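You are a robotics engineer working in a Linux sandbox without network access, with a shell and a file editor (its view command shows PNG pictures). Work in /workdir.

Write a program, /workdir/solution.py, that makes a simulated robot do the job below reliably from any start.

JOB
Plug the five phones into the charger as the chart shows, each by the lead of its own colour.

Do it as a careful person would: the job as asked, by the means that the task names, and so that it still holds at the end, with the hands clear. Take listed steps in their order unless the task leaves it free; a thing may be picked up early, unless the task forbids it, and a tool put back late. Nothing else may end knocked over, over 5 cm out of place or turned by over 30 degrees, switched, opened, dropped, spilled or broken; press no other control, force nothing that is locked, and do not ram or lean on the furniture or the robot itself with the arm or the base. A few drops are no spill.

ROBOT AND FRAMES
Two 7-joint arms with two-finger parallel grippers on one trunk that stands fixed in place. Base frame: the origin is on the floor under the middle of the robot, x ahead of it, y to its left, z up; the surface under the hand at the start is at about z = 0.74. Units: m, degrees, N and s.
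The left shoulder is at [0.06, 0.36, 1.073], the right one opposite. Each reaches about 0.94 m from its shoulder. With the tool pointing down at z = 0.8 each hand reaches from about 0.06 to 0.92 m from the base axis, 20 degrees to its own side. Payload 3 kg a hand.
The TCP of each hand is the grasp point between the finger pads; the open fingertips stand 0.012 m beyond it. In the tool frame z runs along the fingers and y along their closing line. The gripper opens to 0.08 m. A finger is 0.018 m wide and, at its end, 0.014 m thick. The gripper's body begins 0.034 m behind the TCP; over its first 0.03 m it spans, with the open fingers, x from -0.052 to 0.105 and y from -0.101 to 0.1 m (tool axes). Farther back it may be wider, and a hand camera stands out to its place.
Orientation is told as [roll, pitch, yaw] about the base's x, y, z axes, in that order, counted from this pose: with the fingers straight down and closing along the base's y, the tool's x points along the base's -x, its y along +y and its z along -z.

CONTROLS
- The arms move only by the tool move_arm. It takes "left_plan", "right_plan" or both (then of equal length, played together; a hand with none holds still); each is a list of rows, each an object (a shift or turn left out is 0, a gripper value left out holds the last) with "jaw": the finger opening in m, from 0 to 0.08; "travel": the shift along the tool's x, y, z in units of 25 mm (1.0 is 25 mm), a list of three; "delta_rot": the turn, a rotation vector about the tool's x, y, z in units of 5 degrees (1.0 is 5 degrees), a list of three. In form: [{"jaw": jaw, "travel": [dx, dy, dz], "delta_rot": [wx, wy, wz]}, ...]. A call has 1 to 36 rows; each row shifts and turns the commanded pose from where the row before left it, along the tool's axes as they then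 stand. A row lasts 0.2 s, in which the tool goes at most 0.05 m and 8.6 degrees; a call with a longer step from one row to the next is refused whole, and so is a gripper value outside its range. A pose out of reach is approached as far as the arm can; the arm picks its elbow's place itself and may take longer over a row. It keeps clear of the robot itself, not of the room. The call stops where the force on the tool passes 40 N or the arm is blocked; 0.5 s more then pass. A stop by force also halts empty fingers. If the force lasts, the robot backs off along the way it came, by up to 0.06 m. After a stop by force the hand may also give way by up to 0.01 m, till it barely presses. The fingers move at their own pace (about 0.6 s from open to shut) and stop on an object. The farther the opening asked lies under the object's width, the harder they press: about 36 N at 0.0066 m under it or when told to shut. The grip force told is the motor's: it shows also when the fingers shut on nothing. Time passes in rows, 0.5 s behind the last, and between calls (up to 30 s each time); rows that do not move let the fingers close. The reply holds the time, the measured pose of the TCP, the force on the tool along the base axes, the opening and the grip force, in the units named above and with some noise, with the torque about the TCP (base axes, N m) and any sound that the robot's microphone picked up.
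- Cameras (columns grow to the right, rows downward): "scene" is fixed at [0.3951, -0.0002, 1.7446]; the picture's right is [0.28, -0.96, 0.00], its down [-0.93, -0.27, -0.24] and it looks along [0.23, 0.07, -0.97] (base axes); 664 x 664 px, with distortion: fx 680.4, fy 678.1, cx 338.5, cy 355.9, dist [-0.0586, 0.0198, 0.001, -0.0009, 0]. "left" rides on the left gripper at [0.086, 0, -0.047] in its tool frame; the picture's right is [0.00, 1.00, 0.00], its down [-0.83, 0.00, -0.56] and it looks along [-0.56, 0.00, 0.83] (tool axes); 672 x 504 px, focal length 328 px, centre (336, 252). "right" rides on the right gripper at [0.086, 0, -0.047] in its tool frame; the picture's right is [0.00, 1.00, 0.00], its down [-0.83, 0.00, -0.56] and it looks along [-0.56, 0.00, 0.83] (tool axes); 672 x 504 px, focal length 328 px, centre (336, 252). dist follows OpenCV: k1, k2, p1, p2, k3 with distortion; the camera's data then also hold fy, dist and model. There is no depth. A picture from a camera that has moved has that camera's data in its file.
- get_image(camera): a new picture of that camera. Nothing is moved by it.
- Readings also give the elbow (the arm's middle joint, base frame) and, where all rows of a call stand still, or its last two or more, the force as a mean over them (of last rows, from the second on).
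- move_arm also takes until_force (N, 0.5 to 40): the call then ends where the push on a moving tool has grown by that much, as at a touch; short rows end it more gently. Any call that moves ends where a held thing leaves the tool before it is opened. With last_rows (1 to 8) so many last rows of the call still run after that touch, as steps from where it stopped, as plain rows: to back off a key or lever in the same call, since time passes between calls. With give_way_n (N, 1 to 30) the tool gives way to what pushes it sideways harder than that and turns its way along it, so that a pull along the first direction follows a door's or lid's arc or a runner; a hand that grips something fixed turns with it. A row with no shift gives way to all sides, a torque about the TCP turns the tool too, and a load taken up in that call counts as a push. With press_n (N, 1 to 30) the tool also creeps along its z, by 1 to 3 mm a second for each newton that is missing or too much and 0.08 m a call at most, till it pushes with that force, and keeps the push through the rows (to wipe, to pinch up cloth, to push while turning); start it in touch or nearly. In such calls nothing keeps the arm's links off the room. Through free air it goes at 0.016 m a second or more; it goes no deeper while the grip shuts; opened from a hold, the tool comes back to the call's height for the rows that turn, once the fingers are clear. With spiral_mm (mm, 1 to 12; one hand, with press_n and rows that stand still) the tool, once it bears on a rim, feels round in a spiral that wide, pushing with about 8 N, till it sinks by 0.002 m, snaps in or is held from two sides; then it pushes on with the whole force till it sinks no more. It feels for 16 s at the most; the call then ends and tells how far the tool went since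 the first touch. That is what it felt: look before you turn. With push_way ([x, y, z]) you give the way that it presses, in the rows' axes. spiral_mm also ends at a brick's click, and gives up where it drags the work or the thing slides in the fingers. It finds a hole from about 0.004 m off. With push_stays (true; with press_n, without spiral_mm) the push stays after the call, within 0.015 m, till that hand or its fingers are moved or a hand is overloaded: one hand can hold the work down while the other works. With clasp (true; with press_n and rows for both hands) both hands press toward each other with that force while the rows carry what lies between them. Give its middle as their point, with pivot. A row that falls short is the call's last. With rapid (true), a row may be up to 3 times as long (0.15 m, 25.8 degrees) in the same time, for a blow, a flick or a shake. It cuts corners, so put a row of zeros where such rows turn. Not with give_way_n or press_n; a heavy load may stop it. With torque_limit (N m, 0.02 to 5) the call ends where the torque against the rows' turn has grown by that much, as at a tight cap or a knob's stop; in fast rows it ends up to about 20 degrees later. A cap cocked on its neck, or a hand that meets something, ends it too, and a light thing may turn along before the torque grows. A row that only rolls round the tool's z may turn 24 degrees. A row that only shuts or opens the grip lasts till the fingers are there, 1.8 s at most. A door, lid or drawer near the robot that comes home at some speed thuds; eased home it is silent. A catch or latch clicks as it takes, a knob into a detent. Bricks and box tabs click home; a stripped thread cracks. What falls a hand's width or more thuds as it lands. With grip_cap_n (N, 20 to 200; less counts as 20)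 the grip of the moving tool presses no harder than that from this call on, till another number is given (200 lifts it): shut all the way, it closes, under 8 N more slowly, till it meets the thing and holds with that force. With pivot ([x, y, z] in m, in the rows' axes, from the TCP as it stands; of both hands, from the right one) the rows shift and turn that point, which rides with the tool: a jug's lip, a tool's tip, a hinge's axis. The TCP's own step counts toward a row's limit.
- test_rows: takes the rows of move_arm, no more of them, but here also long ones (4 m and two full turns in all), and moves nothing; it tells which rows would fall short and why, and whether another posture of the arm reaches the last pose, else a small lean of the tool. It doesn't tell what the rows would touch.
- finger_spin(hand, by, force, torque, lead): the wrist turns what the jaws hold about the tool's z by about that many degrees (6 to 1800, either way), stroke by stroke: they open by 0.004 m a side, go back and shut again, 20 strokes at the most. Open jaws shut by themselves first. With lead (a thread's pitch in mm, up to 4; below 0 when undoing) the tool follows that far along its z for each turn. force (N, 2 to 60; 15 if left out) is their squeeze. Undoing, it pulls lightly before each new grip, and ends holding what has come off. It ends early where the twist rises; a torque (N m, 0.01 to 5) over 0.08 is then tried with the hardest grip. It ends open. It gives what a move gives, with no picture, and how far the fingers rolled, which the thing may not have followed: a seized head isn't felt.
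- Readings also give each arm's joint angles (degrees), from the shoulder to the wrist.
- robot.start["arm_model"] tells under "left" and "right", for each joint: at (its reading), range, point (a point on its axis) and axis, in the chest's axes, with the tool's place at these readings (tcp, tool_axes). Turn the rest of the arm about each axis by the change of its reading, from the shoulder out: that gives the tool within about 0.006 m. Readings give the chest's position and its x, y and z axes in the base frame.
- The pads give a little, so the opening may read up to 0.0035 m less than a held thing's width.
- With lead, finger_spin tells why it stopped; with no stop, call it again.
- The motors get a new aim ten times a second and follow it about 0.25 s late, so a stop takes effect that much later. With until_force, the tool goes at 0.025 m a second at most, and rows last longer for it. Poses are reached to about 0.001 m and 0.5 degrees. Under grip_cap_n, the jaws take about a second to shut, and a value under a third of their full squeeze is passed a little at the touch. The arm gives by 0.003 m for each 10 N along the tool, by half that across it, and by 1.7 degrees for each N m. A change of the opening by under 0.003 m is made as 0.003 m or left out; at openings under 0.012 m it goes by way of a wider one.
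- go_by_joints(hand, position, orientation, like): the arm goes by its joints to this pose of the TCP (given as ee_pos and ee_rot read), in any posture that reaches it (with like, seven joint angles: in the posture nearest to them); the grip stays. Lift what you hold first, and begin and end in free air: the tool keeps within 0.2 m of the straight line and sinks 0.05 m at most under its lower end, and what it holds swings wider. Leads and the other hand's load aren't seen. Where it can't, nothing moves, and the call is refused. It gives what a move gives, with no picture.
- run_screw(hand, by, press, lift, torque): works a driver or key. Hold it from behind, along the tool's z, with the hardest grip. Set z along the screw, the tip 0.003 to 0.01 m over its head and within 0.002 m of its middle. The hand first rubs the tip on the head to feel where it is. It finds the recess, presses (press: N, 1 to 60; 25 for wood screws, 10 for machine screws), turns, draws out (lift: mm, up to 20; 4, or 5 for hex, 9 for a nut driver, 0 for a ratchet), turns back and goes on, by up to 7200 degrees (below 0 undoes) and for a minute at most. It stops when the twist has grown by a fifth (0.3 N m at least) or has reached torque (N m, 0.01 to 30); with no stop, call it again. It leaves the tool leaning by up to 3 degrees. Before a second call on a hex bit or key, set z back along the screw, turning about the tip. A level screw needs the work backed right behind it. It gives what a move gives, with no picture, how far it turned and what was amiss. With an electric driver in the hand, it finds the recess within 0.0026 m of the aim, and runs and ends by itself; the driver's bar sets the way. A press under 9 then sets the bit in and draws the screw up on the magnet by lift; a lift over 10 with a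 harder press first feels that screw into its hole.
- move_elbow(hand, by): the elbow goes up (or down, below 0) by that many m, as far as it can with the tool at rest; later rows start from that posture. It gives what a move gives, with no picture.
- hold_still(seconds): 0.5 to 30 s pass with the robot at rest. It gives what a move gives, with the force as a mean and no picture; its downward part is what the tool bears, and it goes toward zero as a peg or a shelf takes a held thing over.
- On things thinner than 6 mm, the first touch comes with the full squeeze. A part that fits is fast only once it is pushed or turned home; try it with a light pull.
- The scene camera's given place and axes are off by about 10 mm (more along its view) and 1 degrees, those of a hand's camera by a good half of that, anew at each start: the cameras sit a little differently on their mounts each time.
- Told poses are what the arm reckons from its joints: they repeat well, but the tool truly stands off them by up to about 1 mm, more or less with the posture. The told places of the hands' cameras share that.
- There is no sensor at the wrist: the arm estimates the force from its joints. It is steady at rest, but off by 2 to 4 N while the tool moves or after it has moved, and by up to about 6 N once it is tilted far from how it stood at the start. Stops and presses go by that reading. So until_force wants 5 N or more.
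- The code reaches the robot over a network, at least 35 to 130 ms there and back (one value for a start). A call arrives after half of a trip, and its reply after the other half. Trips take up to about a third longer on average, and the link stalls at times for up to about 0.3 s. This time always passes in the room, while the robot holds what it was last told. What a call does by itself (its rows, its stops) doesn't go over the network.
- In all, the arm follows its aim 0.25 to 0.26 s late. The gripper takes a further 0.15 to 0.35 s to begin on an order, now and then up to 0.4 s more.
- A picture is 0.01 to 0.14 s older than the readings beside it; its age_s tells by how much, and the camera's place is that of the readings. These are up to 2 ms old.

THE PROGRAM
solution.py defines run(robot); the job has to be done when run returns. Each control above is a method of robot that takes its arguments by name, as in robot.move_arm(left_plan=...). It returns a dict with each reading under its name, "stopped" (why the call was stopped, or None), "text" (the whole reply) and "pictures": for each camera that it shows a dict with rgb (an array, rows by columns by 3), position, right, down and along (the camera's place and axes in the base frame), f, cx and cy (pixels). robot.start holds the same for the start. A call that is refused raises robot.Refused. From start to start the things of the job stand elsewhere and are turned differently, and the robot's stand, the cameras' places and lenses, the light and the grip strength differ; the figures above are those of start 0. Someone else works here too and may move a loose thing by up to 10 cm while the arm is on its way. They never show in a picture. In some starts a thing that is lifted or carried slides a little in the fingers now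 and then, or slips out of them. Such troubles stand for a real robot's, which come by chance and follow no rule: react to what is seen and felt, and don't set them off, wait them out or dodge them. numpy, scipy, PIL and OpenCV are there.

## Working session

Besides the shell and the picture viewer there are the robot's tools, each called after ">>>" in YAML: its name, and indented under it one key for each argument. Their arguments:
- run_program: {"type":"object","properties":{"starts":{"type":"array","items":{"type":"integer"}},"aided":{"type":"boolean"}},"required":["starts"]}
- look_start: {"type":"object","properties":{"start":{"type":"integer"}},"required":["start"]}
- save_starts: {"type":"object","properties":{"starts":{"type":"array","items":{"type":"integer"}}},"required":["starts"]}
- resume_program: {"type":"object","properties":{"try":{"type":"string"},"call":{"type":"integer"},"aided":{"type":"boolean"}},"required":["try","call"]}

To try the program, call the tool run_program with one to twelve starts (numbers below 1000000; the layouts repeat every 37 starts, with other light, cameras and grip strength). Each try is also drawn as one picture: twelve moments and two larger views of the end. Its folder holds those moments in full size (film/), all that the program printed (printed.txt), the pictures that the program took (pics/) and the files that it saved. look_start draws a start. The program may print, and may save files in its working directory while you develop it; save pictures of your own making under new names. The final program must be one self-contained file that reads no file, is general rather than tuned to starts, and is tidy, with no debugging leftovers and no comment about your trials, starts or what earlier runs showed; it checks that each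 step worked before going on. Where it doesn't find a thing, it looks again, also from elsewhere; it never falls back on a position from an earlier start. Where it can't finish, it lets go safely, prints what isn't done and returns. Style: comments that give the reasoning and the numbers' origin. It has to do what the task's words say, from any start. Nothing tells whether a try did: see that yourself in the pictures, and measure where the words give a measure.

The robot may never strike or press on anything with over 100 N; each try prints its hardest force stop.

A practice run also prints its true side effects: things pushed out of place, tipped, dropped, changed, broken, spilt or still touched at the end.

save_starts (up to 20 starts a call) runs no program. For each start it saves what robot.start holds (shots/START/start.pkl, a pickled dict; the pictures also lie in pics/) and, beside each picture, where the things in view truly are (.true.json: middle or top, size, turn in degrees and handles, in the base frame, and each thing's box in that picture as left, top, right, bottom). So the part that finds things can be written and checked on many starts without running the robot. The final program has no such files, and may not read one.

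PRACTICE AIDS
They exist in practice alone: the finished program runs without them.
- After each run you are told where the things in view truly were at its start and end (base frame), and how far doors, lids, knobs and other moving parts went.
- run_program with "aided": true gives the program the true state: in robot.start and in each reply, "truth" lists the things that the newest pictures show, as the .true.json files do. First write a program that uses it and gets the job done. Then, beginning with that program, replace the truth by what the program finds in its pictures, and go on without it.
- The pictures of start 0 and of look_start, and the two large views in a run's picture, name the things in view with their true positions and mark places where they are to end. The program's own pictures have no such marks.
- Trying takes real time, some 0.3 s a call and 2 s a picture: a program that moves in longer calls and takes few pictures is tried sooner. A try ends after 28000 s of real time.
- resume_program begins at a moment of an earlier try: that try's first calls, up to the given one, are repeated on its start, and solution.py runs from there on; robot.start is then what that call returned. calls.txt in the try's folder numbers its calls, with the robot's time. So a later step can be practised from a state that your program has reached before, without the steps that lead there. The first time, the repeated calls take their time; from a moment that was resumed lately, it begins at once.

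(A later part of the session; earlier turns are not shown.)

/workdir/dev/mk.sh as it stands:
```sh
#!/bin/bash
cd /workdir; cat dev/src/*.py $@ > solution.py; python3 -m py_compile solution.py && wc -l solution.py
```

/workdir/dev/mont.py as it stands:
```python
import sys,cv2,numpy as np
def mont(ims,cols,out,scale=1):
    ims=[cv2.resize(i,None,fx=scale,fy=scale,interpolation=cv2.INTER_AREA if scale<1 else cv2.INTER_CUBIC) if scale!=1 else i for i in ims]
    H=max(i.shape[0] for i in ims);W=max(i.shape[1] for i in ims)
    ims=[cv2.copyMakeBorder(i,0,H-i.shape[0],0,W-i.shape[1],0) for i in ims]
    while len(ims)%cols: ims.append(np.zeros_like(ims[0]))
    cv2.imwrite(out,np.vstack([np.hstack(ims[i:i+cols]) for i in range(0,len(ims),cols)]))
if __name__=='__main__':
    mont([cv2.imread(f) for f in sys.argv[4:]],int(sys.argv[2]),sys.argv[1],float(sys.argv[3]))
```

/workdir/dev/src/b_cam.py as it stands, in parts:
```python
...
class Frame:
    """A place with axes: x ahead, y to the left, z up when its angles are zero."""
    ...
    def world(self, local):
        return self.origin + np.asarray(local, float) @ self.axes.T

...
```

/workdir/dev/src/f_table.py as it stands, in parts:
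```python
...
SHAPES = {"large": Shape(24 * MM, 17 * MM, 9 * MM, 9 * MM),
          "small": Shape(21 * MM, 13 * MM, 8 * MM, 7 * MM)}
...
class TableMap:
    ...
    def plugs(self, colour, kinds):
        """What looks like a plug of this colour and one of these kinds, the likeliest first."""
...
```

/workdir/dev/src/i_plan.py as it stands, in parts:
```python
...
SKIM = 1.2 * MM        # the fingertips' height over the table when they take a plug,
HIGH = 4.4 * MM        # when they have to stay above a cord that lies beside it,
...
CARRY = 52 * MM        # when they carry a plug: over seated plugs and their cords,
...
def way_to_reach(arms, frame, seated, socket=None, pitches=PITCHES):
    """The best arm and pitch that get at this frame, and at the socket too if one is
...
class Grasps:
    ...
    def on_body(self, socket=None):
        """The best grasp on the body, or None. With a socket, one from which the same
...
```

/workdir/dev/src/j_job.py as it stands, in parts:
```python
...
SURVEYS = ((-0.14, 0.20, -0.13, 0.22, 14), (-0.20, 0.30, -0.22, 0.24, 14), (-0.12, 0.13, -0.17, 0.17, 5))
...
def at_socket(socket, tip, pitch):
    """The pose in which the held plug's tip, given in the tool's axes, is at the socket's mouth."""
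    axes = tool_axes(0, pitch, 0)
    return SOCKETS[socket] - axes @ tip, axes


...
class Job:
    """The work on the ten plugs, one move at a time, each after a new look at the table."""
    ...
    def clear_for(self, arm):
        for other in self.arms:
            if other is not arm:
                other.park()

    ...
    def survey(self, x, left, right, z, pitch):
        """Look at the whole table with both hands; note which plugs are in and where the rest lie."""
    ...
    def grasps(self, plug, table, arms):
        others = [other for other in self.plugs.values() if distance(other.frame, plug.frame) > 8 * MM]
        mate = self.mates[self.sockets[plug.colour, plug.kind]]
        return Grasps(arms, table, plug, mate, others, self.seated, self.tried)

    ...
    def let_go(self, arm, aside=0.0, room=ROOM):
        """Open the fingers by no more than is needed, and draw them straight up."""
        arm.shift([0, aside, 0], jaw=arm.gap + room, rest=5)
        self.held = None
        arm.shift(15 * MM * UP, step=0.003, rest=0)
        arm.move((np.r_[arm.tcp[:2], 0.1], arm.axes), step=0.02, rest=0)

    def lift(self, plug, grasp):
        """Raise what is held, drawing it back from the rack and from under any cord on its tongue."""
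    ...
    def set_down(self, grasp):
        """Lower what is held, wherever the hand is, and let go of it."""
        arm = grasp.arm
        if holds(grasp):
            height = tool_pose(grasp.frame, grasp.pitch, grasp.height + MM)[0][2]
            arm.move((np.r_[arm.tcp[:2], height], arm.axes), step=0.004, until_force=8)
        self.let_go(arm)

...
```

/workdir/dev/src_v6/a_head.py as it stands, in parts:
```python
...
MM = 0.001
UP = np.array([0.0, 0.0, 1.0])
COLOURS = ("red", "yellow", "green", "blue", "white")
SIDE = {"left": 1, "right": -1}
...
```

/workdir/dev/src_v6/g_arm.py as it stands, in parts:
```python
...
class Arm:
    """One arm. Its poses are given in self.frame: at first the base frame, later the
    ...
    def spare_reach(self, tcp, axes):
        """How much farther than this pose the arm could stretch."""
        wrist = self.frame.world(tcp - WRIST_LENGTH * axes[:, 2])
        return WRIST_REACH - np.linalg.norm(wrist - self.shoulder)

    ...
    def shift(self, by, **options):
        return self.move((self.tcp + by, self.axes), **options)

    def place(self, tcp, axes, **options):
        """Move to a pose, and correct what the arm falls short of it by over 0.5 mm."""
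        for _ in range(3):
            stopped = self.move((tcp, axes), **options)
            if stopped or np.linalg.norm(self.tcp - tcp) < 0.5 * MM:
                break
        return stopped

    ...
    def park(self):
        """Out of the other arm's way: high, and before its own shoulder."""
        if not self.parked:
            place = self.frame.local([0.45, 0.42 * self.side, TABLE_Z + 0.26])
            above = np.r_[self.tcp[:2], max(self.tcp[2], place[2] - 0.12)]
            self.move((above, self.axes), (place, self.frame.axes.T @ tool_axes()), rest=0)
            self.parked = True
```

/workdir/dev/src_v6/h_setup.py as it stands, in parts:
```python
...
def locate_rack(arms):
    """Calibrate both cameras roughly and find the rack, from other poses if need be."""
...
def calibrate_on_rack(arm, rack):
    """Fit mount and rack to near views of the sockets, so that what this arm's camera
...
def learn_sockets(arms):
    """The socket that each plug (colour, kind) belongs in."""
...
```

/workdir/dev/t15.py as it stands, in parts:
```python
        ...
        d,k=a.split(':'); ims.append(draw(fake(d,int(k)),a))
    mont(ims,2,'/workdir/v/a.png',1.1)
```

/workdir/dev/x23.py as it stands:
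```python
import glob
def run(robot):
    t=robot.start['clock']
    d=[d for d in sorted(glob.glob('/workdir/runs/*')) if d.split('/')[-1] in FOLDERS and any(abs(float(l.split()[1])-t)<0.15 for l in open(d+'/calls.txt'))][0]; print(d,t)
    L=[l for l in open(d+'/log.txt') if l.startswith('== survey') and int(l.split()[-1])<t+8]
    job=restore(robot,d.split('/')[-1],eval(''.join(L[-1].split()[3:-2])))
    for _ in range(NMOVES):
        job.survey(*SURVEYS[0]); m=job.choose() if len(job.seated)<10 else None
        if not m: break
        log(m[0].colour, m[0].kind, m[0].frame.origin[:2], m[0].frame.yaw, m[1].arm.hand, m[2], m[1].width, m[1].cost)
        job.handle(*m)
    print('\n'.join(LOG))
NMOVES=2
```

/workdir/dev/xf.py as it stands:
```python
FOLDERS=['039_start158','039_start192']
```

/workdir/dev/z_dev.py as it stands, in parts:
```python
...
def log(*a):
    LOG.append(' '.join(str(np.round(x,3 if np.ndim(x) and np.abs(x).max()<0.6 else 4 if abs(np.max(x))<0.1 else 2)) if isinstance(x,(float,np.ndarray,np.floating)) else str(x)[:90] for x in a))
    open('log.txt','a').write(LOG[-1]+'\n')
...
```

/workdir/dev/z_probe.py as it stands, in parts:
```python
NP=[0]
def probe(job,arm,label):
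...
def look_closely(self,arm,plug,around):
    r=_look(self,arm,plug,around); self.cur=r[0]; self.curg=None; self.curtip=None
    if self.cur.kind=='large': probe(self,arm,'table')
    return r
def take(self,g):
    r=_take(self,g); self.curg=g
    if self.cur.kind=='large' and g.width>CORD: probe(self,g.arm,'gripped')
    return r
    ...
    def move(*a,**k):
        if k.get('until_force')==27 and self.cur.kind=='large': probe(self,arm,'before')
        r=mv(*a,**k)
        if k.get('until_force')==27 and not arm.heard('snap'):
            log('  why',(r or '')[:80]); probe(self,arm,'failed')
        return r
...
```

>>> resume_program:
  try: "039_start158"
  call: 341
  aided: true

```text
start 158: the program crashed; ended at 686 s after 14 calls; force stops 1, the hardest at 40 N; side effects: none; picture: runs/041_start158/film.png
truly, at the start (base frame, m): red charging lead middle [0.526, 0.146, 0.742]; red small plug middle [0.649, 0.204, 0.744], turned -78.0 degrees; red large plug middle [0.662, 0.141, 0.744], turned -78.0 degrees; yellow charging lead middle [0.446, -0.046, 0.742]; yellow small plug middle [0.581, -0.037, 0.744], turned -100.0 degrees; yellow large plug middle [0.57, -0.101, 0.744], turned -100.0 degrees; green charging lead middle [0.491, -0.146, 0.742]; green small plug middle [0.628, -0.107, 0.744], turned -83.0 degrees; green large plug middle [0.617, -0.167, 0.744], turned -88.0 degrees; blue charging lead middle [0.558, -0.194, 0.745]; blue small plug middle [0.626, -0.089, 0.75], turned -26.0 degrees; blue large plug middle [0.693, -0.186, 0.744], turned -88.0 degrees; white charging lead middle [0.585, -0.292, 0.743]; white small plug middle [0.678, -0.391, 0.744], turned -123.0 degrees; white large plug middle [0.713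, -0.337, 0.744], turned -121.0 degrees; boxed battery middle [0.649, 0.36, 0.748], turned -90.0 degrees
truly, at the end (base frame, m): red charging lead middle [0.61, 0.032, 0.757]; red small plug middle [0.726, 0.157, 0.774], turned -90.0 degrees; red large plug middle [0.726, -0.096, 0.774], turned -90.0 degrees; yellow charging lead middle [0.57, 0.011, 0.75]; yellow small plug middle [0.726, 0.073, 0.774], turned -90.0 degrees; yellow large plug middle [0.622, -0.152, 0.745], turned -144.0 degrees; green charging lead middle [0.598, -0.057, 0.753]; green small plug middle [0.726, -0.011, 0.774], turned -90.0 degrees; green large plug middle [0.726, -0.125, 0.774], turned -96.0 degrees; blue charging lead middle [0.597, -0.271, 0.755]; blue small plug middle [0.726, -0.301, 0.774], turned -90.0 degrees; blue large plug middle [0.726, -0.216, 0.774], turned -88.0 degrees; white charging lead middle [0.602, -0.286, 0.758]; white large plug middle [0.726, -0.187, 0.774], turned -85.0 degrees; boxed battery middle [0.649, 0.36, 0.748], turned -90.0 degrees; charging chart middle [0.975, -0.078, 0.847], turned -93.0 degrees
truly, parts that move: brown box right side turns from 90 (shut) to 0 (open) degrees: 0 at the start, 0 to 0 on the way, 0 at the end
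/workdir/runs/039_start158 661.9
Traceback (most recent call last):
  File "solution.py", line 1685, in run
    job.handle(*m)
    ~~~~~~~~~~^^^^
  File "solution.py", line 1488, in handle
    near, table = self.look_closely(arm, plug, grasp.frame)
                  ~~~~~~~~~~~~~~~~~^^^^^^^^^^^^^^^^^^^^^^^^
  File "solution.py", line 1615, in look_closely
    if self.cur.kind=='large': probe(self,arm,'table')
                               ~~~~~^^^^^^^^^^^^^^^^^^
  File "solution.py", line 1609, in probe
    log('  probe',label,'tilt',t['tilt'],'yaw',t['yaw'],'rel',(c-arm.tcp)/MM,'ft',round(1000*(t['foot_top_z'][1]-t['foot_top_z'][0])),'z',round(c[2]*1e3,1),'F',np.round(r[arm.hand+'_wrist_force']))
                                                                                                                                                                         ~^^^^^^^^^^^^^^^^^^^^^^^^^
KeyError: 'right_wrist_force'
```

```bash
cd /workdir; sed -i "s/np.round(r\[arm.hand+'_wrist_force'\])/np.round(arm.reply[arm.hand+'_wrist_force'])/" dev/z_probe.py
cat >> dev/z_dev.py <<'E'
_play=Arm.play
def play(self,rows,**o):
    r=_play(self,rows,**o)
    if r and 'until_force' not in o or r and '40' in r: log('  STOP',r[:200],self.tcp)
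    return r
Arm.play=play
E
dev/mk.sh dev/z_dev.py dev/z_probe.py dev/xh.py dev/x23.py dev/xf.py
```

```text
1694 solution.py
```

>>> resume_program:
  try: "039_start192"
  call: 293
  aided: true

```text
start 192: the program ran to its end; ended at 590 s after 36 calls; force stops 0; side effects: none; picture: runs/042_start192/film.png
truly, at the start (base frame, m): red charging lead middle [0.549, 0.193, 0.742]; red small plug middle [0.683, 0.174, 0.744], turned -112.0 degrees; red large plug middle [0.66, 0.115, 0.744], turned -112.0 degrees; yellow charging lead middle [0.484, 0.044, 0.742]; yellow small plug middle [0.62, 0.041, 0.744], turned -105.0 degrees; yellow large plug middle [0.604, -0.021, 0.744], turned -105.0 degrees; green charging lead middle [0.533, -0.203, 0.743]; green small plug middle [0.63, -0.102, 0.744], turned -58.0 degrees; green large plug middle [0.656, -0.159, 0.744], turned -58.0 degrees; blue charging lead middle [0.545, -0.28, 0.743]; blue small plug middle [0.678, -0.27, 0.744], turned -77.0 degrees; blue large plug middle [0.662, -0.208, 0.744], turned -70.0 degrees; white charging lead middle [0.542, -0.409, 0.742]; white small plug middle [0.673, -0.373, 0.744], turned -61.0 degrees; white large plug middle [0.642, -0.317, 0.744], turned -61.0 degrees; boxed battery middle [0.649, 0.36, 0.748], turned -90.0 degrees
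truly, at the end (base frame, m): red charging lead middle [0.61, 0.032, 0.757]; red small plug middle [0.726, 0.157, 0.774], turned -90.0 degrees; red large plug middle [0.726, -0.095, 0.774], turned -91.0 degrees; yellow charging lead middle [0.607, -0.04, 0.756]; yellow small plug middle [0.726, 0.073, 0.774], turned -90.0 degrees; yellow large plug middle [0.726, -0.156, 0.774], turned -90.0 degrees; green charging lead middle [0.618, -0.118, 0.756]; green small plug middle [0.726, -0.011, 0.774], turned -90.0 degrees; green large plug middle [0.725, -0.124, 0.773], turned -96.0 degrees; blue charging lead middle [0.598, -0.248, 0.754]; blue small plug middle [0.726, -0.301, 0.774], turned -90.0 degrees; blue large plug middle [0.726, -0.216, 0.774], turned -90.0 degrees; white charging lead middle [0.602, -0.291, 0.756]; white small plug middle [0.726, -0.385, 0.774], turned -90.0 degrees; white large plug middle [0.725, -0.188, 0.774], turned -81.0 degrees; boxed battery middle [0.649, 0.36, 0.748], turned -90.0 degrees
truly, parts that move: brown box right front ear turns from 90 (shut) to 0 (open) degrees: -0 at the start, -0 to -0 on the way, -0 at the end; brown box right side turns from 90 (shut) to 0 (open) degrees: 0 at the start, 0 to 0 on the way, 0 at the end
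/workdir/runs/039_start192 539.1
== survey 0 [1, 2, 3, 4, 5, 6, 7, 8, 9] t 543
red large [-0.077  0.271] -13.5 right True 0.017 0.1
  near large [-0.076  0.271] -13.75 0.97 pitch 5
  probe table tilt 90 yaw -103.0 rel [ -11.39    3.13 -109.3 ] ft 9 z 4.8 F [-1.  1.  2.]
  grasp True [-0.085  0.273] 0.0 -10 4.4 0.017 0.1
  down [-0.114  0.194 -0.247] None
  gap 0.016
  probe gripped tilt 90 yaw -103.0 rel [ 15.19  -4.25 -12.  ] ft 9 z 5.8 F [-1. -0.  0.]
  probe lifted tilt 90 yaw -104.0 rel [ 15.99  -3.65 -12.  ] ft 9 z 52.8 F [1. 0. 0.]
  probe before tilt 90 yaw -90.0 rel [ 15.4   -0.35 -12.3 ] ft 9 z 34.8 F [-0.  0.  0.]
  why stopped in row 9 (right hand): the force on the tool changed by as much as was a
  probe failed tilt 91 yaw -89.0 rel [ 15.6    0.25 -12.6 ] ft 9 z 33.8 F [-5. -1.  4.]
  pushed 0 0 0 [ 1.28  1.04 -0.59] False
  probe before tilt 92 yaw -89.0 rel [ 15.5    0.15 -12.1 ] ft 10 z 36.8 F [-1. -0.  0.]
  pushed 0 0 2 [11.38 -0.09  0.51] True
== survey 1 [0, 1, 2, 3, 4, 5, 6, 7, 8, 9] t 590
```

>>> resume_program:
  try: "039_start158"
  call: 341
  aided: true

```text
start 158: the program ran to its end; ended at 719 s after 36 calls; force stops 0; side effects: none; picture: runs/043_start158/film.png
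truly, at the start (base frame, m): red charging lead middle [0.526, 0.146, 0.742]; red small plug middle [0.649, 0.204, 0.744], turned -78.0 degrees; red large plug middle [0.662, 0.141, 0.744], turned -78.0 degrees; yellow charging lead middle [0.446, -0.046, 0.742]; yellow small plug middle [0.581, -0.037, 0.744], turned -100.0 degrees; yellow large plug middle [0.57, -0.101, 0.744], turned -100.0 degrees; green charging lead middle [0.491, -0.146, 0.742]; green small plug middle [0.628, -0.107, 0.744], turned -83.0 degrees; green large plug middle [0.617, -0.167, 0.744], turned -88.0 degrees; blue charging lead middle [0.558, -0.194, 0.745]; blue small plug middle [0.626, -0.089, 0.75], turned -26.0 degrees; blue large plug middle [0.693, -0.186, 0.744], turned -88.0 degrees; white charging lead middle [0.585, -0.292, 0.743]; white small plug middle [0.678, -0.391, 0.744], turned -123.0 degrees; white large plug middle [0.713, -0.337, 0.744], turned -121.0 degrees; boxed battery middle [0.649, 0.36, 0.748], turned -90.0 degrees
truly, at the end (base frame, m): red charging lead middle [0.61, 0.03, 0.756]; red small plug middle [0.726, 0.157, 0.774], turned -90.0 degrees; red large plug middle [0.726, -0.096, 0.774], turned -90.0 degrees; yellow charging lead middle [0.607, -0.037, 0.757]; yellow small plug middle [0.726, 0.073, 0.774], turned -89.0 degrees; yellow large plug middle [0.726, -0.156, 0.774], turned -90.0 degrees; green charging lead middle [0.597, -0.062, 0.755]; green small plug middle [0.726, -0.011, 0.774], turned -90.0 degrees; green large plug middle [0.725, -0.124, 0.774], turned -98.0 degrees; blue charging lead middle [0.597, -0.271, 0.756]; blue small plug middle [0.726, -0.301, 0.774], turned -90.0 degrees; blue large plug middle [0.726, -0.216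, 0.774], turned -88.0 degrees; white charging lead middle [0.602, -0.288, 0.758]; white small plug middle [0.726, -0.385, 0.774], turned -90.0 degrees; white large plug middle [0.725, -0.188, 0.774], turned -83.0 degrees; boxed battery middle [0.649, 0.36, 0.748], turned -90.0 degrees
truly, parts that move: brown box right front ear turns from 90 (shut) to 0 (open) degrees: -0 at the start, -0 to -0 on the way, -0 at the end
/workdir/runs/039_start158 661.9
== survey 0 [0, 1, 3, 4, 5, 6, 7, 8, 9] t 666
yellow large [-0.115  0.008] -55.5 right True 0.017 0.13
  spread 0.0203
  near large [-0.114  0.008] -53.75 0.96 pitch 15
  probe table tilt 87 yaw -144.0 rel [ -23.71   20.19 -108.4 ] ft 11 z 5.7 F [ 0.  2. -0.]
  grasp True [-0.12   0.015] 0.0 -10 4.4 0.017 0.1
  down [ 0.51 -0.91  0.48] None
  gap 0.016
  probe gripped tilt 87 yaw -144.0 rel [  9.31 -12.3  -12.9 ] ft 10 z 5.7 F [0. 3. 1.]
  probe lifted tilt 87 yaw -144.0 rel [  8.81 -12.5  -12.7 ] ft 11 z 53.7 F [ 0.  0. -2.]
  probe before tilt 87 yaw -90.0 rel [ 15.7   -0.09 -13.3 ] ft 11 z 34.7 F [1. 2. 0.]
  pushed 0 0 0 [10.29  0.39 -1.4 ] True
== survey 1 [0, 1, 2, 3, 4, 5, 6, 7, 8, 9] t 718
```

```bash
cd /workdir; cat > dev/t21.py <<'E'
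import sys,pickle,glob,cv2,numpy as np
exec(open('/workdir/dev/lib.py').read()) if False else None
ims=[]
for f in sys.argv[2:]:
    d=pickle.load(open(f,'rb')); im=d['pic']['rgb'][...,::-1]
    im=cv2.resize(im[200:420,236:436],None,fx=2,fy=2,interpolation=cv2.INTER_CUBIC)
    cv2.putText(im,'%s %s %s'%(f[-7:-4],d['label'],d['truth'] and d['truth']['tilt']),(4,16),0,0.55,(255,0,255),2); ims.append(im)
cols=int(sys.argv[1])
while len(ims)%cols: ims.append(np.zeros_like(ims[0]))
cv2.imwrite('/workdir/v/a.png',np.vstack([np.hstack(ims[i:i+cols]) for i in range(0,len(ims),cols)]))
E
python3 dev/t21.py 4 runs/042_start192/probe00[1-5].pkl runs/043_start158/probe00[1-3].pkl
```

```text
(no output)
```

View /workdir/v/a.png

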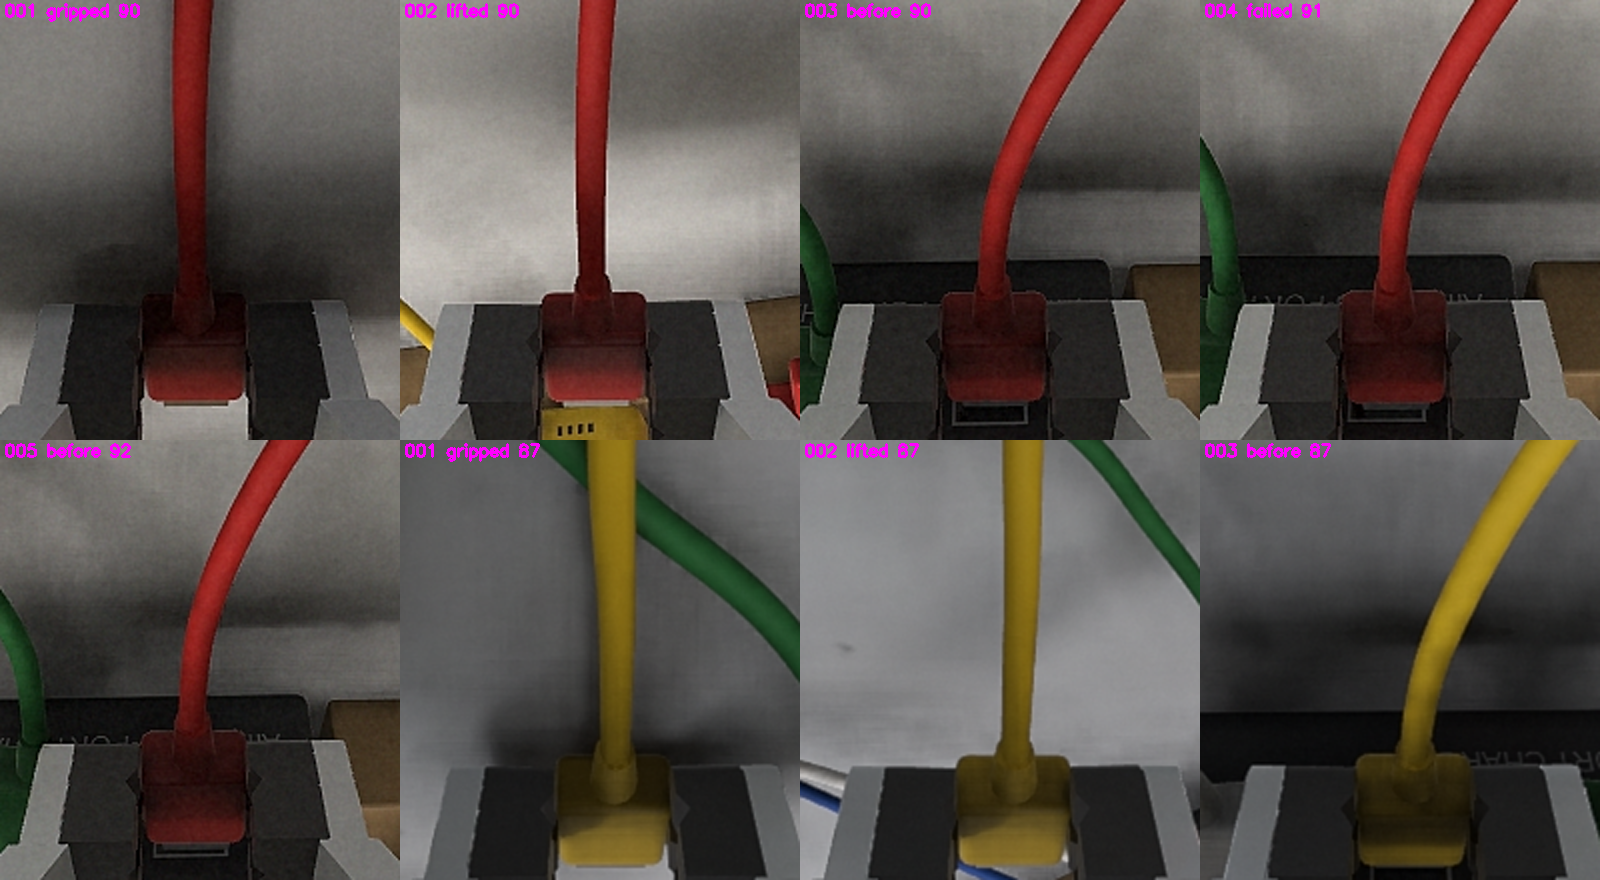

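```bash
cd /workdir; cat dev/src/d_rack.py | sed -n 1,75p; cat > dev/x24.py <<'E'

def run(robot):
    arms = [Arm(robot, hand) for hand in SIDE]
    for arm in arms: arm.park()
    rack = locate_rack(arms)
    for arm in arms:
        calibrate_on_rack(arm, rack); arm.park()
    job = Job(arms, learn_sockets(arms))
    rng=np.random.default_rng(int(abs(robot.start['left_ee_pos'][0])*1e4)+int(robot.start['pictures']['left']['rgb'].sum())%1000)
    for colour in COLOURS:
      for k in range(2):
        job.survey(*SURVEYS[0]); key=(colour,'large')
        if key not in job.plugs: continue
        plug=job.plugs[key]; socket=job.sockets[key]
        g=job.grasps(plug,job.table,job.arms).on_body(socket)
        if not g: continue
        arm=g.arm; job.clear_for(arm)
        plug,table=job.look_closely(arm,plug,g.frame)
        if plug.kind!='large' or not plug.score: continue
        behind=rng.choice([0.003,0.009,0.009]); pitch=rng.choice([-25,-18,-10,0,8]); h=HIGH if behind>0.005 and pitch>-20 else SKIM
        fr=Frame(plug.frame.world([-behind,0,0]),plug.frame.yaw)
        if not way_to_reach([arm],fr,set(),socket,[pitch]): pitch=-10
        g=g._replace(frame=fr,pitch=pitch,height=h)
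        if not job.take(g): job.let_go(arm); continue
        shape=SHAPES['large']; middle = plug.frame.origin + shape.height / 2 * UP
        tip = (middle + 0.021 * g.frame.axes[:, 0] - arm.tcp) @ arm.axes * [1, 0, 1]
        job.curtip=tip; home=(arm.tcp+CARRY*UP,arm.axes); job.lift(plug,g)
        touch,axes=at_socket(socket,tip,pitch)
        arm.move((touch+[-0.014,0,0.02],axes),step=0.02)
        for p in {pitch,-10,-25}:
            touch,axes=at_socket(socket,tip,p)
            if arm.spare_reach(touch,axes)<0.005: continue
            arm.place(touch+np.array([-4,rng.uniform(-3,3),rng.uniform(-1,3)-0.3*max(0,p-pitch)])*MM,axes,step=0.005); probe(job,arm,'before')
        arm.shift([-0.014,0,0.02]); arm.move(home,step=0.02); job.set_down(g)
    for arm in arms: arm.park()
    print(NP)
E
dev/mk.sh dev/z_dev.py dev/z_probe.py dev/x24.py
```

```text
# ---------------------------------------------------------------- the rack

# The rack's frame: origin on the table under port 3, x into the rack, y to the left.
# Sockets 0 to 4 are the charger's ports 1 to 5, sockets 5 to 9 the phones from the left.
PORTS = 5
PORT_Z, PHONE_TOP, CHARGER_TOP = 33.8 * MM, 41.3 * MM, 62.8 * MM
SOCKETS = np.array([[0, y * MM, PORT_Z] for y in (60, 30, 0, -30, -60, 313, 229, 145, -145, -229)])
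CHARGER_HALF = 88 * MM
RACK_RIGHT, RACK_LEFT = -270 * MM, 354 * MM


def find_rack(views):
    """The rack's place within a few millimetres, from the pale labels on the five dark
    screens and the dark charger between them. None if that pattern is not in view."""
    cell = 2 * MM
    xs, ys = np.arange(0.45, 1.1, cell), np.arange(-0.75, 0.75, cell)
    x, y = np.moveaxis(grid(np.arange(0, 0.1, cell), np.arange(RACK_RIGHT, RACK_LEFT, cell)), -1, 0)
    aside = np.abs(y[..., None] - SOCKETS[PORTS:, 1]).min(axis=-1)
    # A label is 44 by 32 mm and begins 20 mm from the phone's port.
    label = (aside < 0.020) & (abs(x - 0.036) < 0.014)
    screen = (aside < 0.026) & ((abs(x - 0.072) < 0.016) | (abs(x - 0.013) < 0.004))
    dark = screen | ((abs(y) < 0.05) & (abs(x - 0.08) < 0.015))
    pattern = (label / label.sum() - dark / dark.sum()).astype(np.float32)
    best = (0.0, None)
    for yaw in np.arange(-15, 15.1, 1.0):
        turned = Frame([0, 0, TABLE_Z + PHONE_TOP], yaw)
        points = turned.world(grid(xs, ys, [0.0])[:, :, 0])
        total, count = 0.0, 0
        for view in views:
            light = np.log(view.grey() + 10)
            light = np.clip(light - np.median(light), -0.8, 0.2) + 0.3
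            total = total + lookup(light, view.project(points))
            count = count + view.sees(points)
        mean = (total / np.maximum(count, 1)).astype(np.float32)
        _, score, _, (col, row) = cv2.minMaxLoc(cv2.matchTemplate(mean, pattern, cv2.TM_CCORR))
        if score > best[0]:
            origin = turned.world([xs[row], ys[col] - RACK_RIGHT, -PHONE_TOP])
            best = (score, Frame(origin, yaw))
    # The whole pattern scores about 0.8; shifted by one phone it scores under 0.5.
    return best[1] if best[0] > 0.5 else None


def find_socket(view, rack, socket, reach):
    """The pixel of a socket's middle, looked for within reach of its expected place."""
    cell = 0.2 * MM
    on_charger = socket < PORTS
    # Every socket is a dark opening with a pale rim 0.7 mm wide.
    half = np.array([2.95, 6.7] if on_charger else [2.0, 4.8]) * MM
    nz, ny = np.ceil((half + 1.8 * MM) / cell).astype(int)
    cells = np.abs(grid(np.arange(-nz, nz + 1), np.arange(-ny, ny + 1))) * cell
    outside = (cells - half).max(axis=-1)
    rim = (outside > 0) & (outside < 0.7 * MM)
    dark = (outside < -0.2 * MM) & (outside > -1.2 * MM)
    if on_charger:
        dark |= (outside > 0.9 * MM) & (outside < 1.8 * MM)
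    pattern = (rim / rim.sum() - dark / dark.sum()).astype(np.float32)
    more = int(reach / cell)
    zs, ys = (np.arange(-n - more, n + more + 1) * cell for n in (nz, ny))
    points = rack.world(SOCKETS[socket] + grid(zs, ys, [0.0])[:, :, 0, ::-1])
    uv = view.project(points)
    if not view.sees(points).all() or behind_fingers(view, points[::8, ::8]).any():
        return None
    light = np.log(lookup(view.grey(), uv) + 20)
    score = blur(cv2.matchTemplate(light, pattern, cv2.TM_CCORR), 1.0)
    row, col = np.unravel_index(score.argmax(), score.shape)
    if score[row, col] < 0.05 or not (0 < row < 2 * more and 0 < col < 2 * more):
        return None
    dz, dy = ((summit(line) - more) * cell for line in (score[:, col], score[row]))
    return view.project(rack.world(SOCKETS[socket] + [0, dy, dz]))


def behind_fingers(view, points):
    """Which points the fingers hide from the camera."""
    tcp, axes, gap = (view.picture[key] for key in ("tcp", "tool_axes", "gap"))
1678 solution.py
```

>>> run_program:
  starts: [7,44,81,118,0,37]
  aided: true

```text
start 7: the program ran to its end; ended at 515 s after 344 calls; force stops 0; side effects: none; picture: runs/044_start7/film.png
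truly, at the start (base frame, m): red charging lead middle [0.549, 0.193, 0.742]; red small plug middle [0.683, 0.174, 0.744], turned -112.0 degrees; red large plug middle [0.66, 0.115, 0.744], turned -112.0 degrees; yellow charging lead middle [0.484, 0.044, 0.742]; yellow small plug middle [0.62, 0.041, 0.744], turned -105.0 degrees; yellow large plug middle [0.604, -0.021, 0.744], turned -105.0 degrees; green charging lead middle [0.533, -0.203, 0.743]; green small plug middle [0.629, -0.102, 0.744], turned -58.0 degrees; green large plug middle [0.656, -0.159, 0.744], turned -58.0 degrees; blue charging lead middle [0.545, -0.28, 0.743]; blue small plug middle [0.678, -0.27, 0.744], turned -77.0 degrees; blue large plug middle [0.662, -0.208, 0.744], turned -70.0 degrees; white charging lead middle [0.542, -0.41, 0.742]; white small plug middle [0.673, -0.373, 0.744], turned -61.0 degrees; white large plug middle [0.642, -0.317, 0.744], turned -61.0 degrees; boxed battery middle [0.649, 0.36, 0.748], turned -90.0 degrees
truly, at the end (base frame, m): red charging lead middle [0.54, 0.115, 0.742]; red small plug middle [0.671, 0.165, 0.744], turned -75.0 degrees; red large plug middle [0.665, 0.119, 0.744], turned -74.0 degrees; yellow charging lead middle [0.484, -0.03, 0.742]; yellow small plug middle [0.611, 0.033, 0.744], turned -69.0 degrees; yellow large plug middle [0.608, -0.015, 0.745], turned -70.0 degrees; green charging lead middle [0.532, -0.163, 0.743]; green small plug middle [0.654, -0.082, 0.744], turned -70.0 degrees; green large plug middle [0.657, -0.159, 0.744], turned -63.0 degrees; blue charging lead middle [0.552, -0.23, 0.743]; blue small plug middle [0.679, -0.271, 0.744], turned -87.0 degrees; blue large plug middle [0.687, -0.205, 0.744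], turned -89.0 degrees; white charging lead middle [0.529, -0.344, 0.742]; white small plug middle [0.671, -0.372, 0.744], turned -99.0 degrees; white large plug middle [0.65, -0.32, 0.744], turned -93.0 degrees; brown box right front ear middle [0.513, 0.482, 0.741], turned to -0.0 degrees (shut 90.0, open 0.0)
truly, parts that move: brown box right side turns from 90 (shut) to 0 (open) degrees: 0 at the start, 0 to 0 on the way, 0 at the end; brown box inner wall turns from 90 (shut) to 0 (open) degrees: -0 at the start, -0 to -0 on the way, -0 at the end; brown box right front ear turns from 90 (shut) to 0 (open) degrees: -0 at the start, -0 to -0 on the way, -0 at the end
[47]

start 44: the program ran to its end; ended at 509 s after 332 calls; force stops 0; side effects: none; picture: runs/044_start44/film.png
truly, at the start (base frame, m): red charging lead middle [0.549, 0.193, 0.742]; red small plug middle [0.683, 0.174, 0.744], turned -112.0 degrees; red large plug middle [0.66, 0.115, 0.744], turned -112.0 degrees; yellow charging lead middle [0.484, 0.044, 0.742]; yellow small plug middle [0.62, 0.041, 0.744], turned -105.0 degrees; yellow large plug middle [0.604, -0.021, 0.744], turned -105.0 degrees; green charging lead middle [0.533, -0.203, 0.743]; green small plug middle [0.63, -0.102, 0.744], turned -58.0 degrees; green large plug middle [0.656, -0.159, 0.744], turned -58.0 degrees; blue charging lead middle [0.545, -0.28, 0.743]; blue small plug middle [0.678, -0.27, 0.744], turned -77.0 degrees; blue large plug middle [0.662, -0.208, 0.744], turned -70.0 degrees; white charging lead middle [0.542, -0.409, 0.742]; white small plug middle [0.673, -0.373, 0.744], turned -61.0 degrees; white large plug middle [0.642, -0.317, 0.744], turned -61.0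 degrees; phone body middle [0.527, -0.668, 0.748], turned -90.0 degrees
truly, at the end (base frame, m): red charging lead middle [0.54, 0.108, 0.742]; red small plug middle [0.669, 0.164, 0.744], turned -72.0 degrees; red large plug middle [0.666, 0.117, 0.744], turned -72.0 degrees; yellow charging lead middle [0.481, -0.024, 0.742]; yellow small plug middle [0.611, 0.035, 0.744], turned -71.0 degrees; yellow large plug middle [0.607, -0.019, 0.744], turned -77.0 degrees; green charging lead middle [0.533, -0.165, 0.743]; green small plug middle [0.653, -0.083, 0.744], turned -70.0 degrees; green large plug middle [0.659, -0.158, 0.744], turned -62.0 degrees; blue charging lead middle [0.552, -0.23, 0.743]; blue small plug middle [0.679, -0.27, 0.744], turned -86.0 degrees; blue large plug middle [0.687, -0.206, 0.744], turned -89.0 degrees; white charging lead middle [0.529, -0.347, 0.742]; white small plug middle [0.671, -0.371, 0.744], turned -98.0 degrees; white large plug middle [0.649, -0.316, 0.744], turned -89.0 degrees; boxed battery middle [0.649, 0.36, 0.748], turned -90.0 degrees
truly, parts that move: brown box right side turns from 90 (shut) to 0 (open) degrees: 0 at the start, 0 to 0 on the way, 0 at the end; brown box right lid wing turns from 90 (shut) to 0 (open) degrees: 0 at the start, 0 to 0 on the way, 0 at the end
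[45]

start 81: the program ran to its end; ended at 514 s after 338 calls; force stops 0; side effects: none; picture: runs/044_start81/film.png
truly, at the start (base frame, m): red charging lead middle [0.549, 0.193, 0.742]; red small plug middle [0.683, 0.174, 0.744], turned -112.0 degrees; red large plug middle [0.66, 0.115, 0.744], turned -112.0 degrees; yellow charging lead middle [0.484, 0.044, 0.742]; yellow small plug middle [0.62, 0.041, 0.744], turned -105.0 degrees; yellow large plug middle [0.604, -0.021, 0.744], turned -105.0 degrees; green charging lead middle [0.533, -0.203, 0.743]; green small plug middle [0.63, -0.102, 0.744], turned -58.0 degrees; green large plug middle [0.656, -0.159, 0.744], turned -58.0 degrees; blue charging lead middle [0.545, -0.28, 0.743]; blue small plug middle [0.678, -0.27, 0.744], turned -77.0 degrees; blue large plug middle [0.662, -0.208, 0.744], turned -70.0 degrees; white charging lead middle [0.542, -0.409, 0.742]; white small plug middle [0.673, -0.373, 0.744], turned -61.0 degrees; white large plug middle [0.642, -0.317, 0.744], turned -61.0 degrees; boxed battery middle [0.649, 0.36, 0.748], turned -90.0 degrees
truly, at the end (base frame, m): red charging lead middle [0.543, 0.105, 0.742]; red small plug middle [0.67, 0.164, 0.744], turned -71.0 degrees; red large plug middle [0.668, 0.118, 0.744], turned -70.0 degrees; yellow charging lead middle [0.482, -0.022, 0.742]; yellow small plug middle [0.612, 0.035, 0.744], turned -71.0 degrees; yellow large plug middle [0.608, -0.02, 0.744], turned -78.0 degrees; green charging lead middle [0.533, -0.163, 0.743]; green small plug middle [0.654, -0.083, 0.744], turned -68.0 degrees; green large plug middle [0.658, -0.159, 0.744], turned -64.0 degrees; blue charging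 lead middle [0.551, -0.23, 0.743]; blue small plug middle [0.679, -0.27, 0.744], turned -86.0 degrees; blue large plug middle [0.686, -0.206, 0.744], turned -91.0 degrees; white charging lead middle [0.529, -0.345, 0.742]; white small plug middle [0.671, -0.371, 0.744], turned -99.0 degrees; white large plug middle [0.65, -0.318, 0.744], turned -91.0 degrees; boxed battery middle [0.649, 0.36, 0.748], turned -90.0 degrees
truly, parts that move: brown box right side turns from 90 (shut) to 0 (open) degrees: 0 at the start, 0 to 0 on the way, 0 at the end
[45]

start 118: the program ran to its end; ended at 493 s after 330 calls; force stops 0; side effects: none; picture: runs/044_start118/film.png
truly, at the start (base frame, m): red charging lead middle [0.549, 0.193, 0.742]; red small plug middle [0.683, 0.174, 0.744], turned -112.0 degrees; red large plug middle [0.66, 0.115, 0.744], turned -112.0 degrees; yellow charging lead middle [0.484, 0.044, 0.742]; yellow small plug middle [0.62, 0.041, 0.744], turned -105.0 degrees; yellow large plug middle [0.604, -0.021, 0.744], turned -105.0 degrees; green charging lead middle [0.533, -0.203, 0.743]; green small plug middle [0.63, -0.102, 0.744], turned -58.0 degrees; green large plug middle [0.656, -0.159, 0.744], turned -58.0 degrees; blue charging lead middle [0.545, -0.28, 0.743]; blue small plug middle [0.678, -0.27, 0.744], turned -77.0 degrees; blue large plug middle [0.662, -0.208, 0.744], turned -70.0 degrees; white charging lead middle [0.542, -0.409, 0.742]; white small plug middle [0.673, -0.373, 0.744], turned -61.0 degrees; white large plug middle [0.642, -0.317, 0.744], turned -61.0 degrees; boxed battery middle [0.649, 0.36, 0.748], turned -90.0 degrees
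truly, at the end (base frame, m): red charging lead middle [0.54, 0.123, 0.742]; red small plug middle [0.674, 0.168, 0.744], turned -76.0 degrees; red large plug middle [0.665, 0.119, 0.744], turned -77.0 degrees; yellow charging lead middle [0.484, -0.027, 0.742]; yellow small plug middle [0.612, 0.035, 0.744], turned -69.0 degrees; yellow large plug middle [0.609, -0.016, 0.746], turned -73.0 degrees; green charging lead middle [0.53, -0.166, 0.743]; green small plug middle [0.65, -0.086, 0.744], turned -71.0 degrees; green large plug middle [0.656, -0.159, 0.744], turned -63.0 degrees; blue charging lead middle [0.552, -0.229, 0.743]; blue small plug middle [0.679, -0.27, 0.744], turned -85.0 degrees; blue large plug middle [0.686, -0.204, 0.744], turned -90.0 degrees; white charging lead middle [0.528, -0.346, 0.742]; white small plug middle [0.67, -0.371, 0.744], turned -98.0 degrees; white large plug middle [0.648, -0.318, 0.744], turned -92.0 degrees; brown box right front ear middle [0.513, 0.482, 0.741], turned to -0.0 degrees (shut 90.0, open 0.0)
truly, parts that move: brown box right front ear turns from 90 (shut) to 0 (open) degrees: -0 at the start, -0 to -0 on the way, -0 at the end; brown box right lid wing turns from 90 (shut) to 0 (open) degrees: 0 at the start, 0 to 0 on the way, 0 at the end
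[45]

start 0: the program ran to its end; ended at 502 s after 330 calls; force stops 0; side effects: none; picture: runs/044_start0/film.png
truly, at the start (base frame, m): red charging lead middle [0.638, 0.331, 0.742]; red small plug middle [0.77, 0.3, 0.744], turned -117.0 degrees; red large plug middle [0.741, 0.242, 0.744], turned -117.0 degrees; yellow charging lead middle [0.477, 0.034, 0.741]; yellow small plug middle [0.601, 0.089, 0.744], turned -80.0 degrees; yellow large plug middle [0.613, 0.026, 0.744], turned -80.0 degrees; green charging lead middle [0.567, 0.058, 0.744]; green small plug middle [0.698, 0.086, 0.744], turned -94.0 degrees; green large plug middle [0.694, 0.022, 0.744], turned -94.0 degrees; blue charging lead middle [0.625, -0.126, 0.742]; blue small plug middle [0.76, -0.138, 0.744], turned -81.0 degrees; blue large plug middle [0.751, -0.074, 0.744], turned -81.0 degrees; white charging lead middle [0.591, -0.25, 0.742]; white small plug middle [0.722, -0.284, 0.744], turned -91.0 degrees; white large plug middle [0.724, -0.22, 0.744], turned -91.0 degrees; phone body middle [0.577, -0.518, 0.748], turned -90.0 degrees
truly, at the end (base frame, m): red charging lead middle [0.623, 0.257, 0.742]; red small plug middle [0.759, 0.293, 0.744], turned -80.0 degrees; red large plug middle [0.748, 0.245, 0.744], turned -84.0 degrees; yellow charging lead middle [0.496, -0.009, 0.742]; yellow small plug middle [0.607, 0.078, 0.744], turned -60.0 degrees; yellow large plug middle [0.616, 0.03, 0.744], turned -61.0 degrees; green charging lead middle [0.577, 0.03, 0.743]; green small plug middle [0.699, 0.086, 0.744], turned -92.0 degrees; green large plug middle [0.707, 0.017, 0.744], turned -80.0 degrees; blue charging lead middle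 [0.625, -0.117, 0.742]; blue small plug middle [0.76, -0.138, 0.744], turned -83.0 degrees; blue large plug middle [0.752, -0.076, 0.744], turned -84.0 degrees; white charging lead middle [0.606, -0.199, 0.743]; white small plug middle [0.722, -0.282, 0.744], turned -124.0 degrees; white large plug middle [0.729, -0.224, 0.744], turned -114.0 degrees; phone body middle [0.577, -0.518, 0.748], turned -90.0 degrees
truly, parts that move: brown box right front ear turns from 90 (shut) to 0 (open) degrees: -0 at the start, -0 to -0 on the way, -0 at the end
[44]

start 37: the program ran to its end; ended at 492 s after 322 calls; force stops 0; side effects: none; picture: runs/044_start37/film.png
truly, at the start (base frame, m): red charging lead middle [0.638, 0.331, 0.742]; red small plug middle [0.77, 0.3, 0.744], turned -117.0 degrees; red large plug middle [0.741, 0.242, 0.744], turned -117.0 degrees; yellow charging lead middle [0.477, 0.034, 0.741]; yellow small plug middle [0.601, 0.089, 0.744], turned -80.0 degrees; yellow large plug middle [0.613, 0.026, 0.744], turned -80.0 degrees; green charging lead middle [0.567, 0.058, 0.744]; green small plug middle [0.698, 0.086, 0.744], turned -94.0 degrees; green large plug middle [0.694, 0.022, 0.744], turned -94.0 degrees; blue charging lead middle [0.625, -0.126, 0.742]; blue small plug middle [0.76, -0.138, 0.744], turned -81.0 degrees; blue large plug middle [0.751, -0.074, 0.744], turned -81.0 degrees; white charging lead middle [0.591, -0.25, 0.742]; white small plug middle [0.722, -0.284, 0.744], turned -91.0 degrees; white large plug middle [0.724, -0.22, 0.744], turned -91.0 degrees; phone body middle [0.577, -0.518, 0.748], turned -90.0 degrees
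truly, at the end (base frame, m): red charging lead middle [0.622, 0.257, 0.742]; red small plug middle [0.759, 0.292, 0.744], turned -81.0 degrees; red large plug middle [0.746, 0.244, 0.744], turned -85.0 degrees; yellow charging lead middle [0.494, -0.007, 0.742]; yellow small plug middle [0.607, 0.076, 0.744], turned -61.0 degrees; yellow large plug middle [0.615, 0.027, 0.744], turned -63.0 degrees; green charging lead middle [0.576, 0.029, 0.743]; green small plug middle [0.698, 0.086, 0.744], turned -91.0 degrees; green large plug middle [0.706, 0.016, 0.744], turned -81.0 degrees; blue charging lead middle [0.624, -0.118, 0.742]; blue small plug middle [0.76, -0.138, 0.744], turned -82.0 degrees; blue large plug middle [0.75, -0.074, 0.744], turned -83.0 degrees; white charging lead middle [0.607, -0.195, 0.743]; white small plug middle [0.722, -0.282, 0.744], turned -125.0 degrees; white large plug middle [0.728, -0.223, 0.744], turned -116.0 degrees; phone body middle [0.577, -0.518, 0.748], turned -90.0 degrees
[42]
```

```bash
cd /workdir; cat dev/src/e_chart.py | sed -n 1,45p; head -12 dev/t14.py; cat > dev/t22.py <<'E'
import sys,pickle,glob,cv2,numpy as np
def load(pat='04[4-9]*'):
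    D=[]
    for f in sorted(glob.glob('/workdir/runs/%s/probe*.pkl'%pat)):
        d=pickle.load(open(f,'rb')); d['f']=f[14:].replace('/probe',':')[:-4]
        if d['label'] in('before','failed'): D.append(d)
    return D
def sheet(D,cols=8,s=1.4,note=None):
    ims=[]
    for d in D:
        im=d.get('draw',d['pic']['rgb'])[...,::-1]; im=cv2.resize(im[315:455,266:406],None,fx=s,fy=s,interpolation=cv2.INTER_CUBIC)
        cv2.putText(im,'%s %s'%(d['f'][9:],d['truth'] and d['truth']['tilt']),(2,12),0,0.42,(255,0,255),1)
        if note: cv2.putText(im,note(d),(2,26),0,0.42,(255,0,255),1)
        ims.append(im)
    while len(ims)%cols: ims.append(np.zeros_like(ims[0]))
    cv2.imwrite('/workdir/v/a.png',np.vstack([np.hstack(ims[i:i+cols]) for i in range(0,len(ims),cols)]))
if __name__=='__main__':
    D=load(); print(len(D)); W=[d for d in D if d['colour']=='white']; B=[d for d in D if d['colour']=='blue']
    sheet(W[:32]+B[::2][:16])
E
cd dev; python3 t22.py
```

```text
# ---------------------------------------------------------------- colours and the chart

# Hue, and the least saturation that counts: about half that of the lead, and for yellow
# more than beige furniture has. Both hold once the table's grey is made neutral.
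HUES = {"red": (1, 0.34), "yellow": (47, 0.48), "green": (128, 0.22), "blue": (221, 0.32)}


def balanced(view, neutral):
    """The picture, scaled so that the median colour at the points neutral is (1, 1, 1)."""
    rgb = blur(view.rgb.astype(np.float32), 0.6) + 1
    shown = neutral[view.sees(neutral)]
    samples = lookup(rgb, view.project(shown)) if len(shown) else rgb.reshape(-1, 3)
    return rgb / np.median(samples, axis=0)


def tints(rgb):
    """How surely (0 to 1) each pixel is red, yellow, green or blue, along the last axis."""
    hue, saturation, _ = cv2.split(cv2.cvtColor(rgb, cv2.COLOR_RGB2HSV))
    return np.dstack([np.clip((saturation - least) / 0.12 + 0.5, 0, 1) * (abs(wrap(hue - own)) < 26)
                      for own, least in HUES.values()])


def name_colours(shares):
    """Give five things the five colours, from each one's share of the four tints.

    White is the one with no tint. None if any of them is in doubt."""
    shares = np.column_stack([shares, 0.25 - np.max(shares, axis=1)])
    things, colours = linear_sum_assignment(-shares)
    if shares[things, colours].min() < 0.12:
        return None
    return [COLOURS[c] for c in colours]


def table_before(y):
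    return grid(np.arange(-0.25, -0.01, 0.005), y + np.arange(-0.25, 0.25, 0.005), [0.0]).reshape(-1, 3)


def read_phones(views):
    """The colours of the phones from left to right, from the rims beside their screens."""
    shares = []
    for socket in SOCKETS[PORTS:]:
        # The rim is the outer 4 mm of a phone 66 mm wide.
        rim = grid(np.arange(10, 70, 3.0), [-32, -31, -30, 30, 31, 32], [0.0]).reshape(-1, 3) * MM
        rim += [0, socket[1], PHONE_TOP]
from lib import *
import lib; lib.log=lib.snap=lambda *a:None
import time
class Rb: start=pickle.load(open('/workdir/shots/0/start.pkl','rb'))
def fake(d,k):
    d='/workdir/runs/'+d; views=survey_views(d,k); st=pickle.load(open(d+'/state.pkl','rb'))
    arms=[Arm(Rb,h) for h in SIDE]
    for a,v in zip(arms,views): a.frame=Frame(*st['frames'][a.hand]); a.look_from=lambda *x,v=v:v
    job=Job(arms,st['sockets']); job.seated=set(eval(''.join([l for l in open(d+'/log.txt') if l.startswith('== survey')][k].split()[3:-2])))
    job.survey(*SURVEYS[0]); return job
if __name__=='__main__':
  for a in sys.argv[1:]:
148
```

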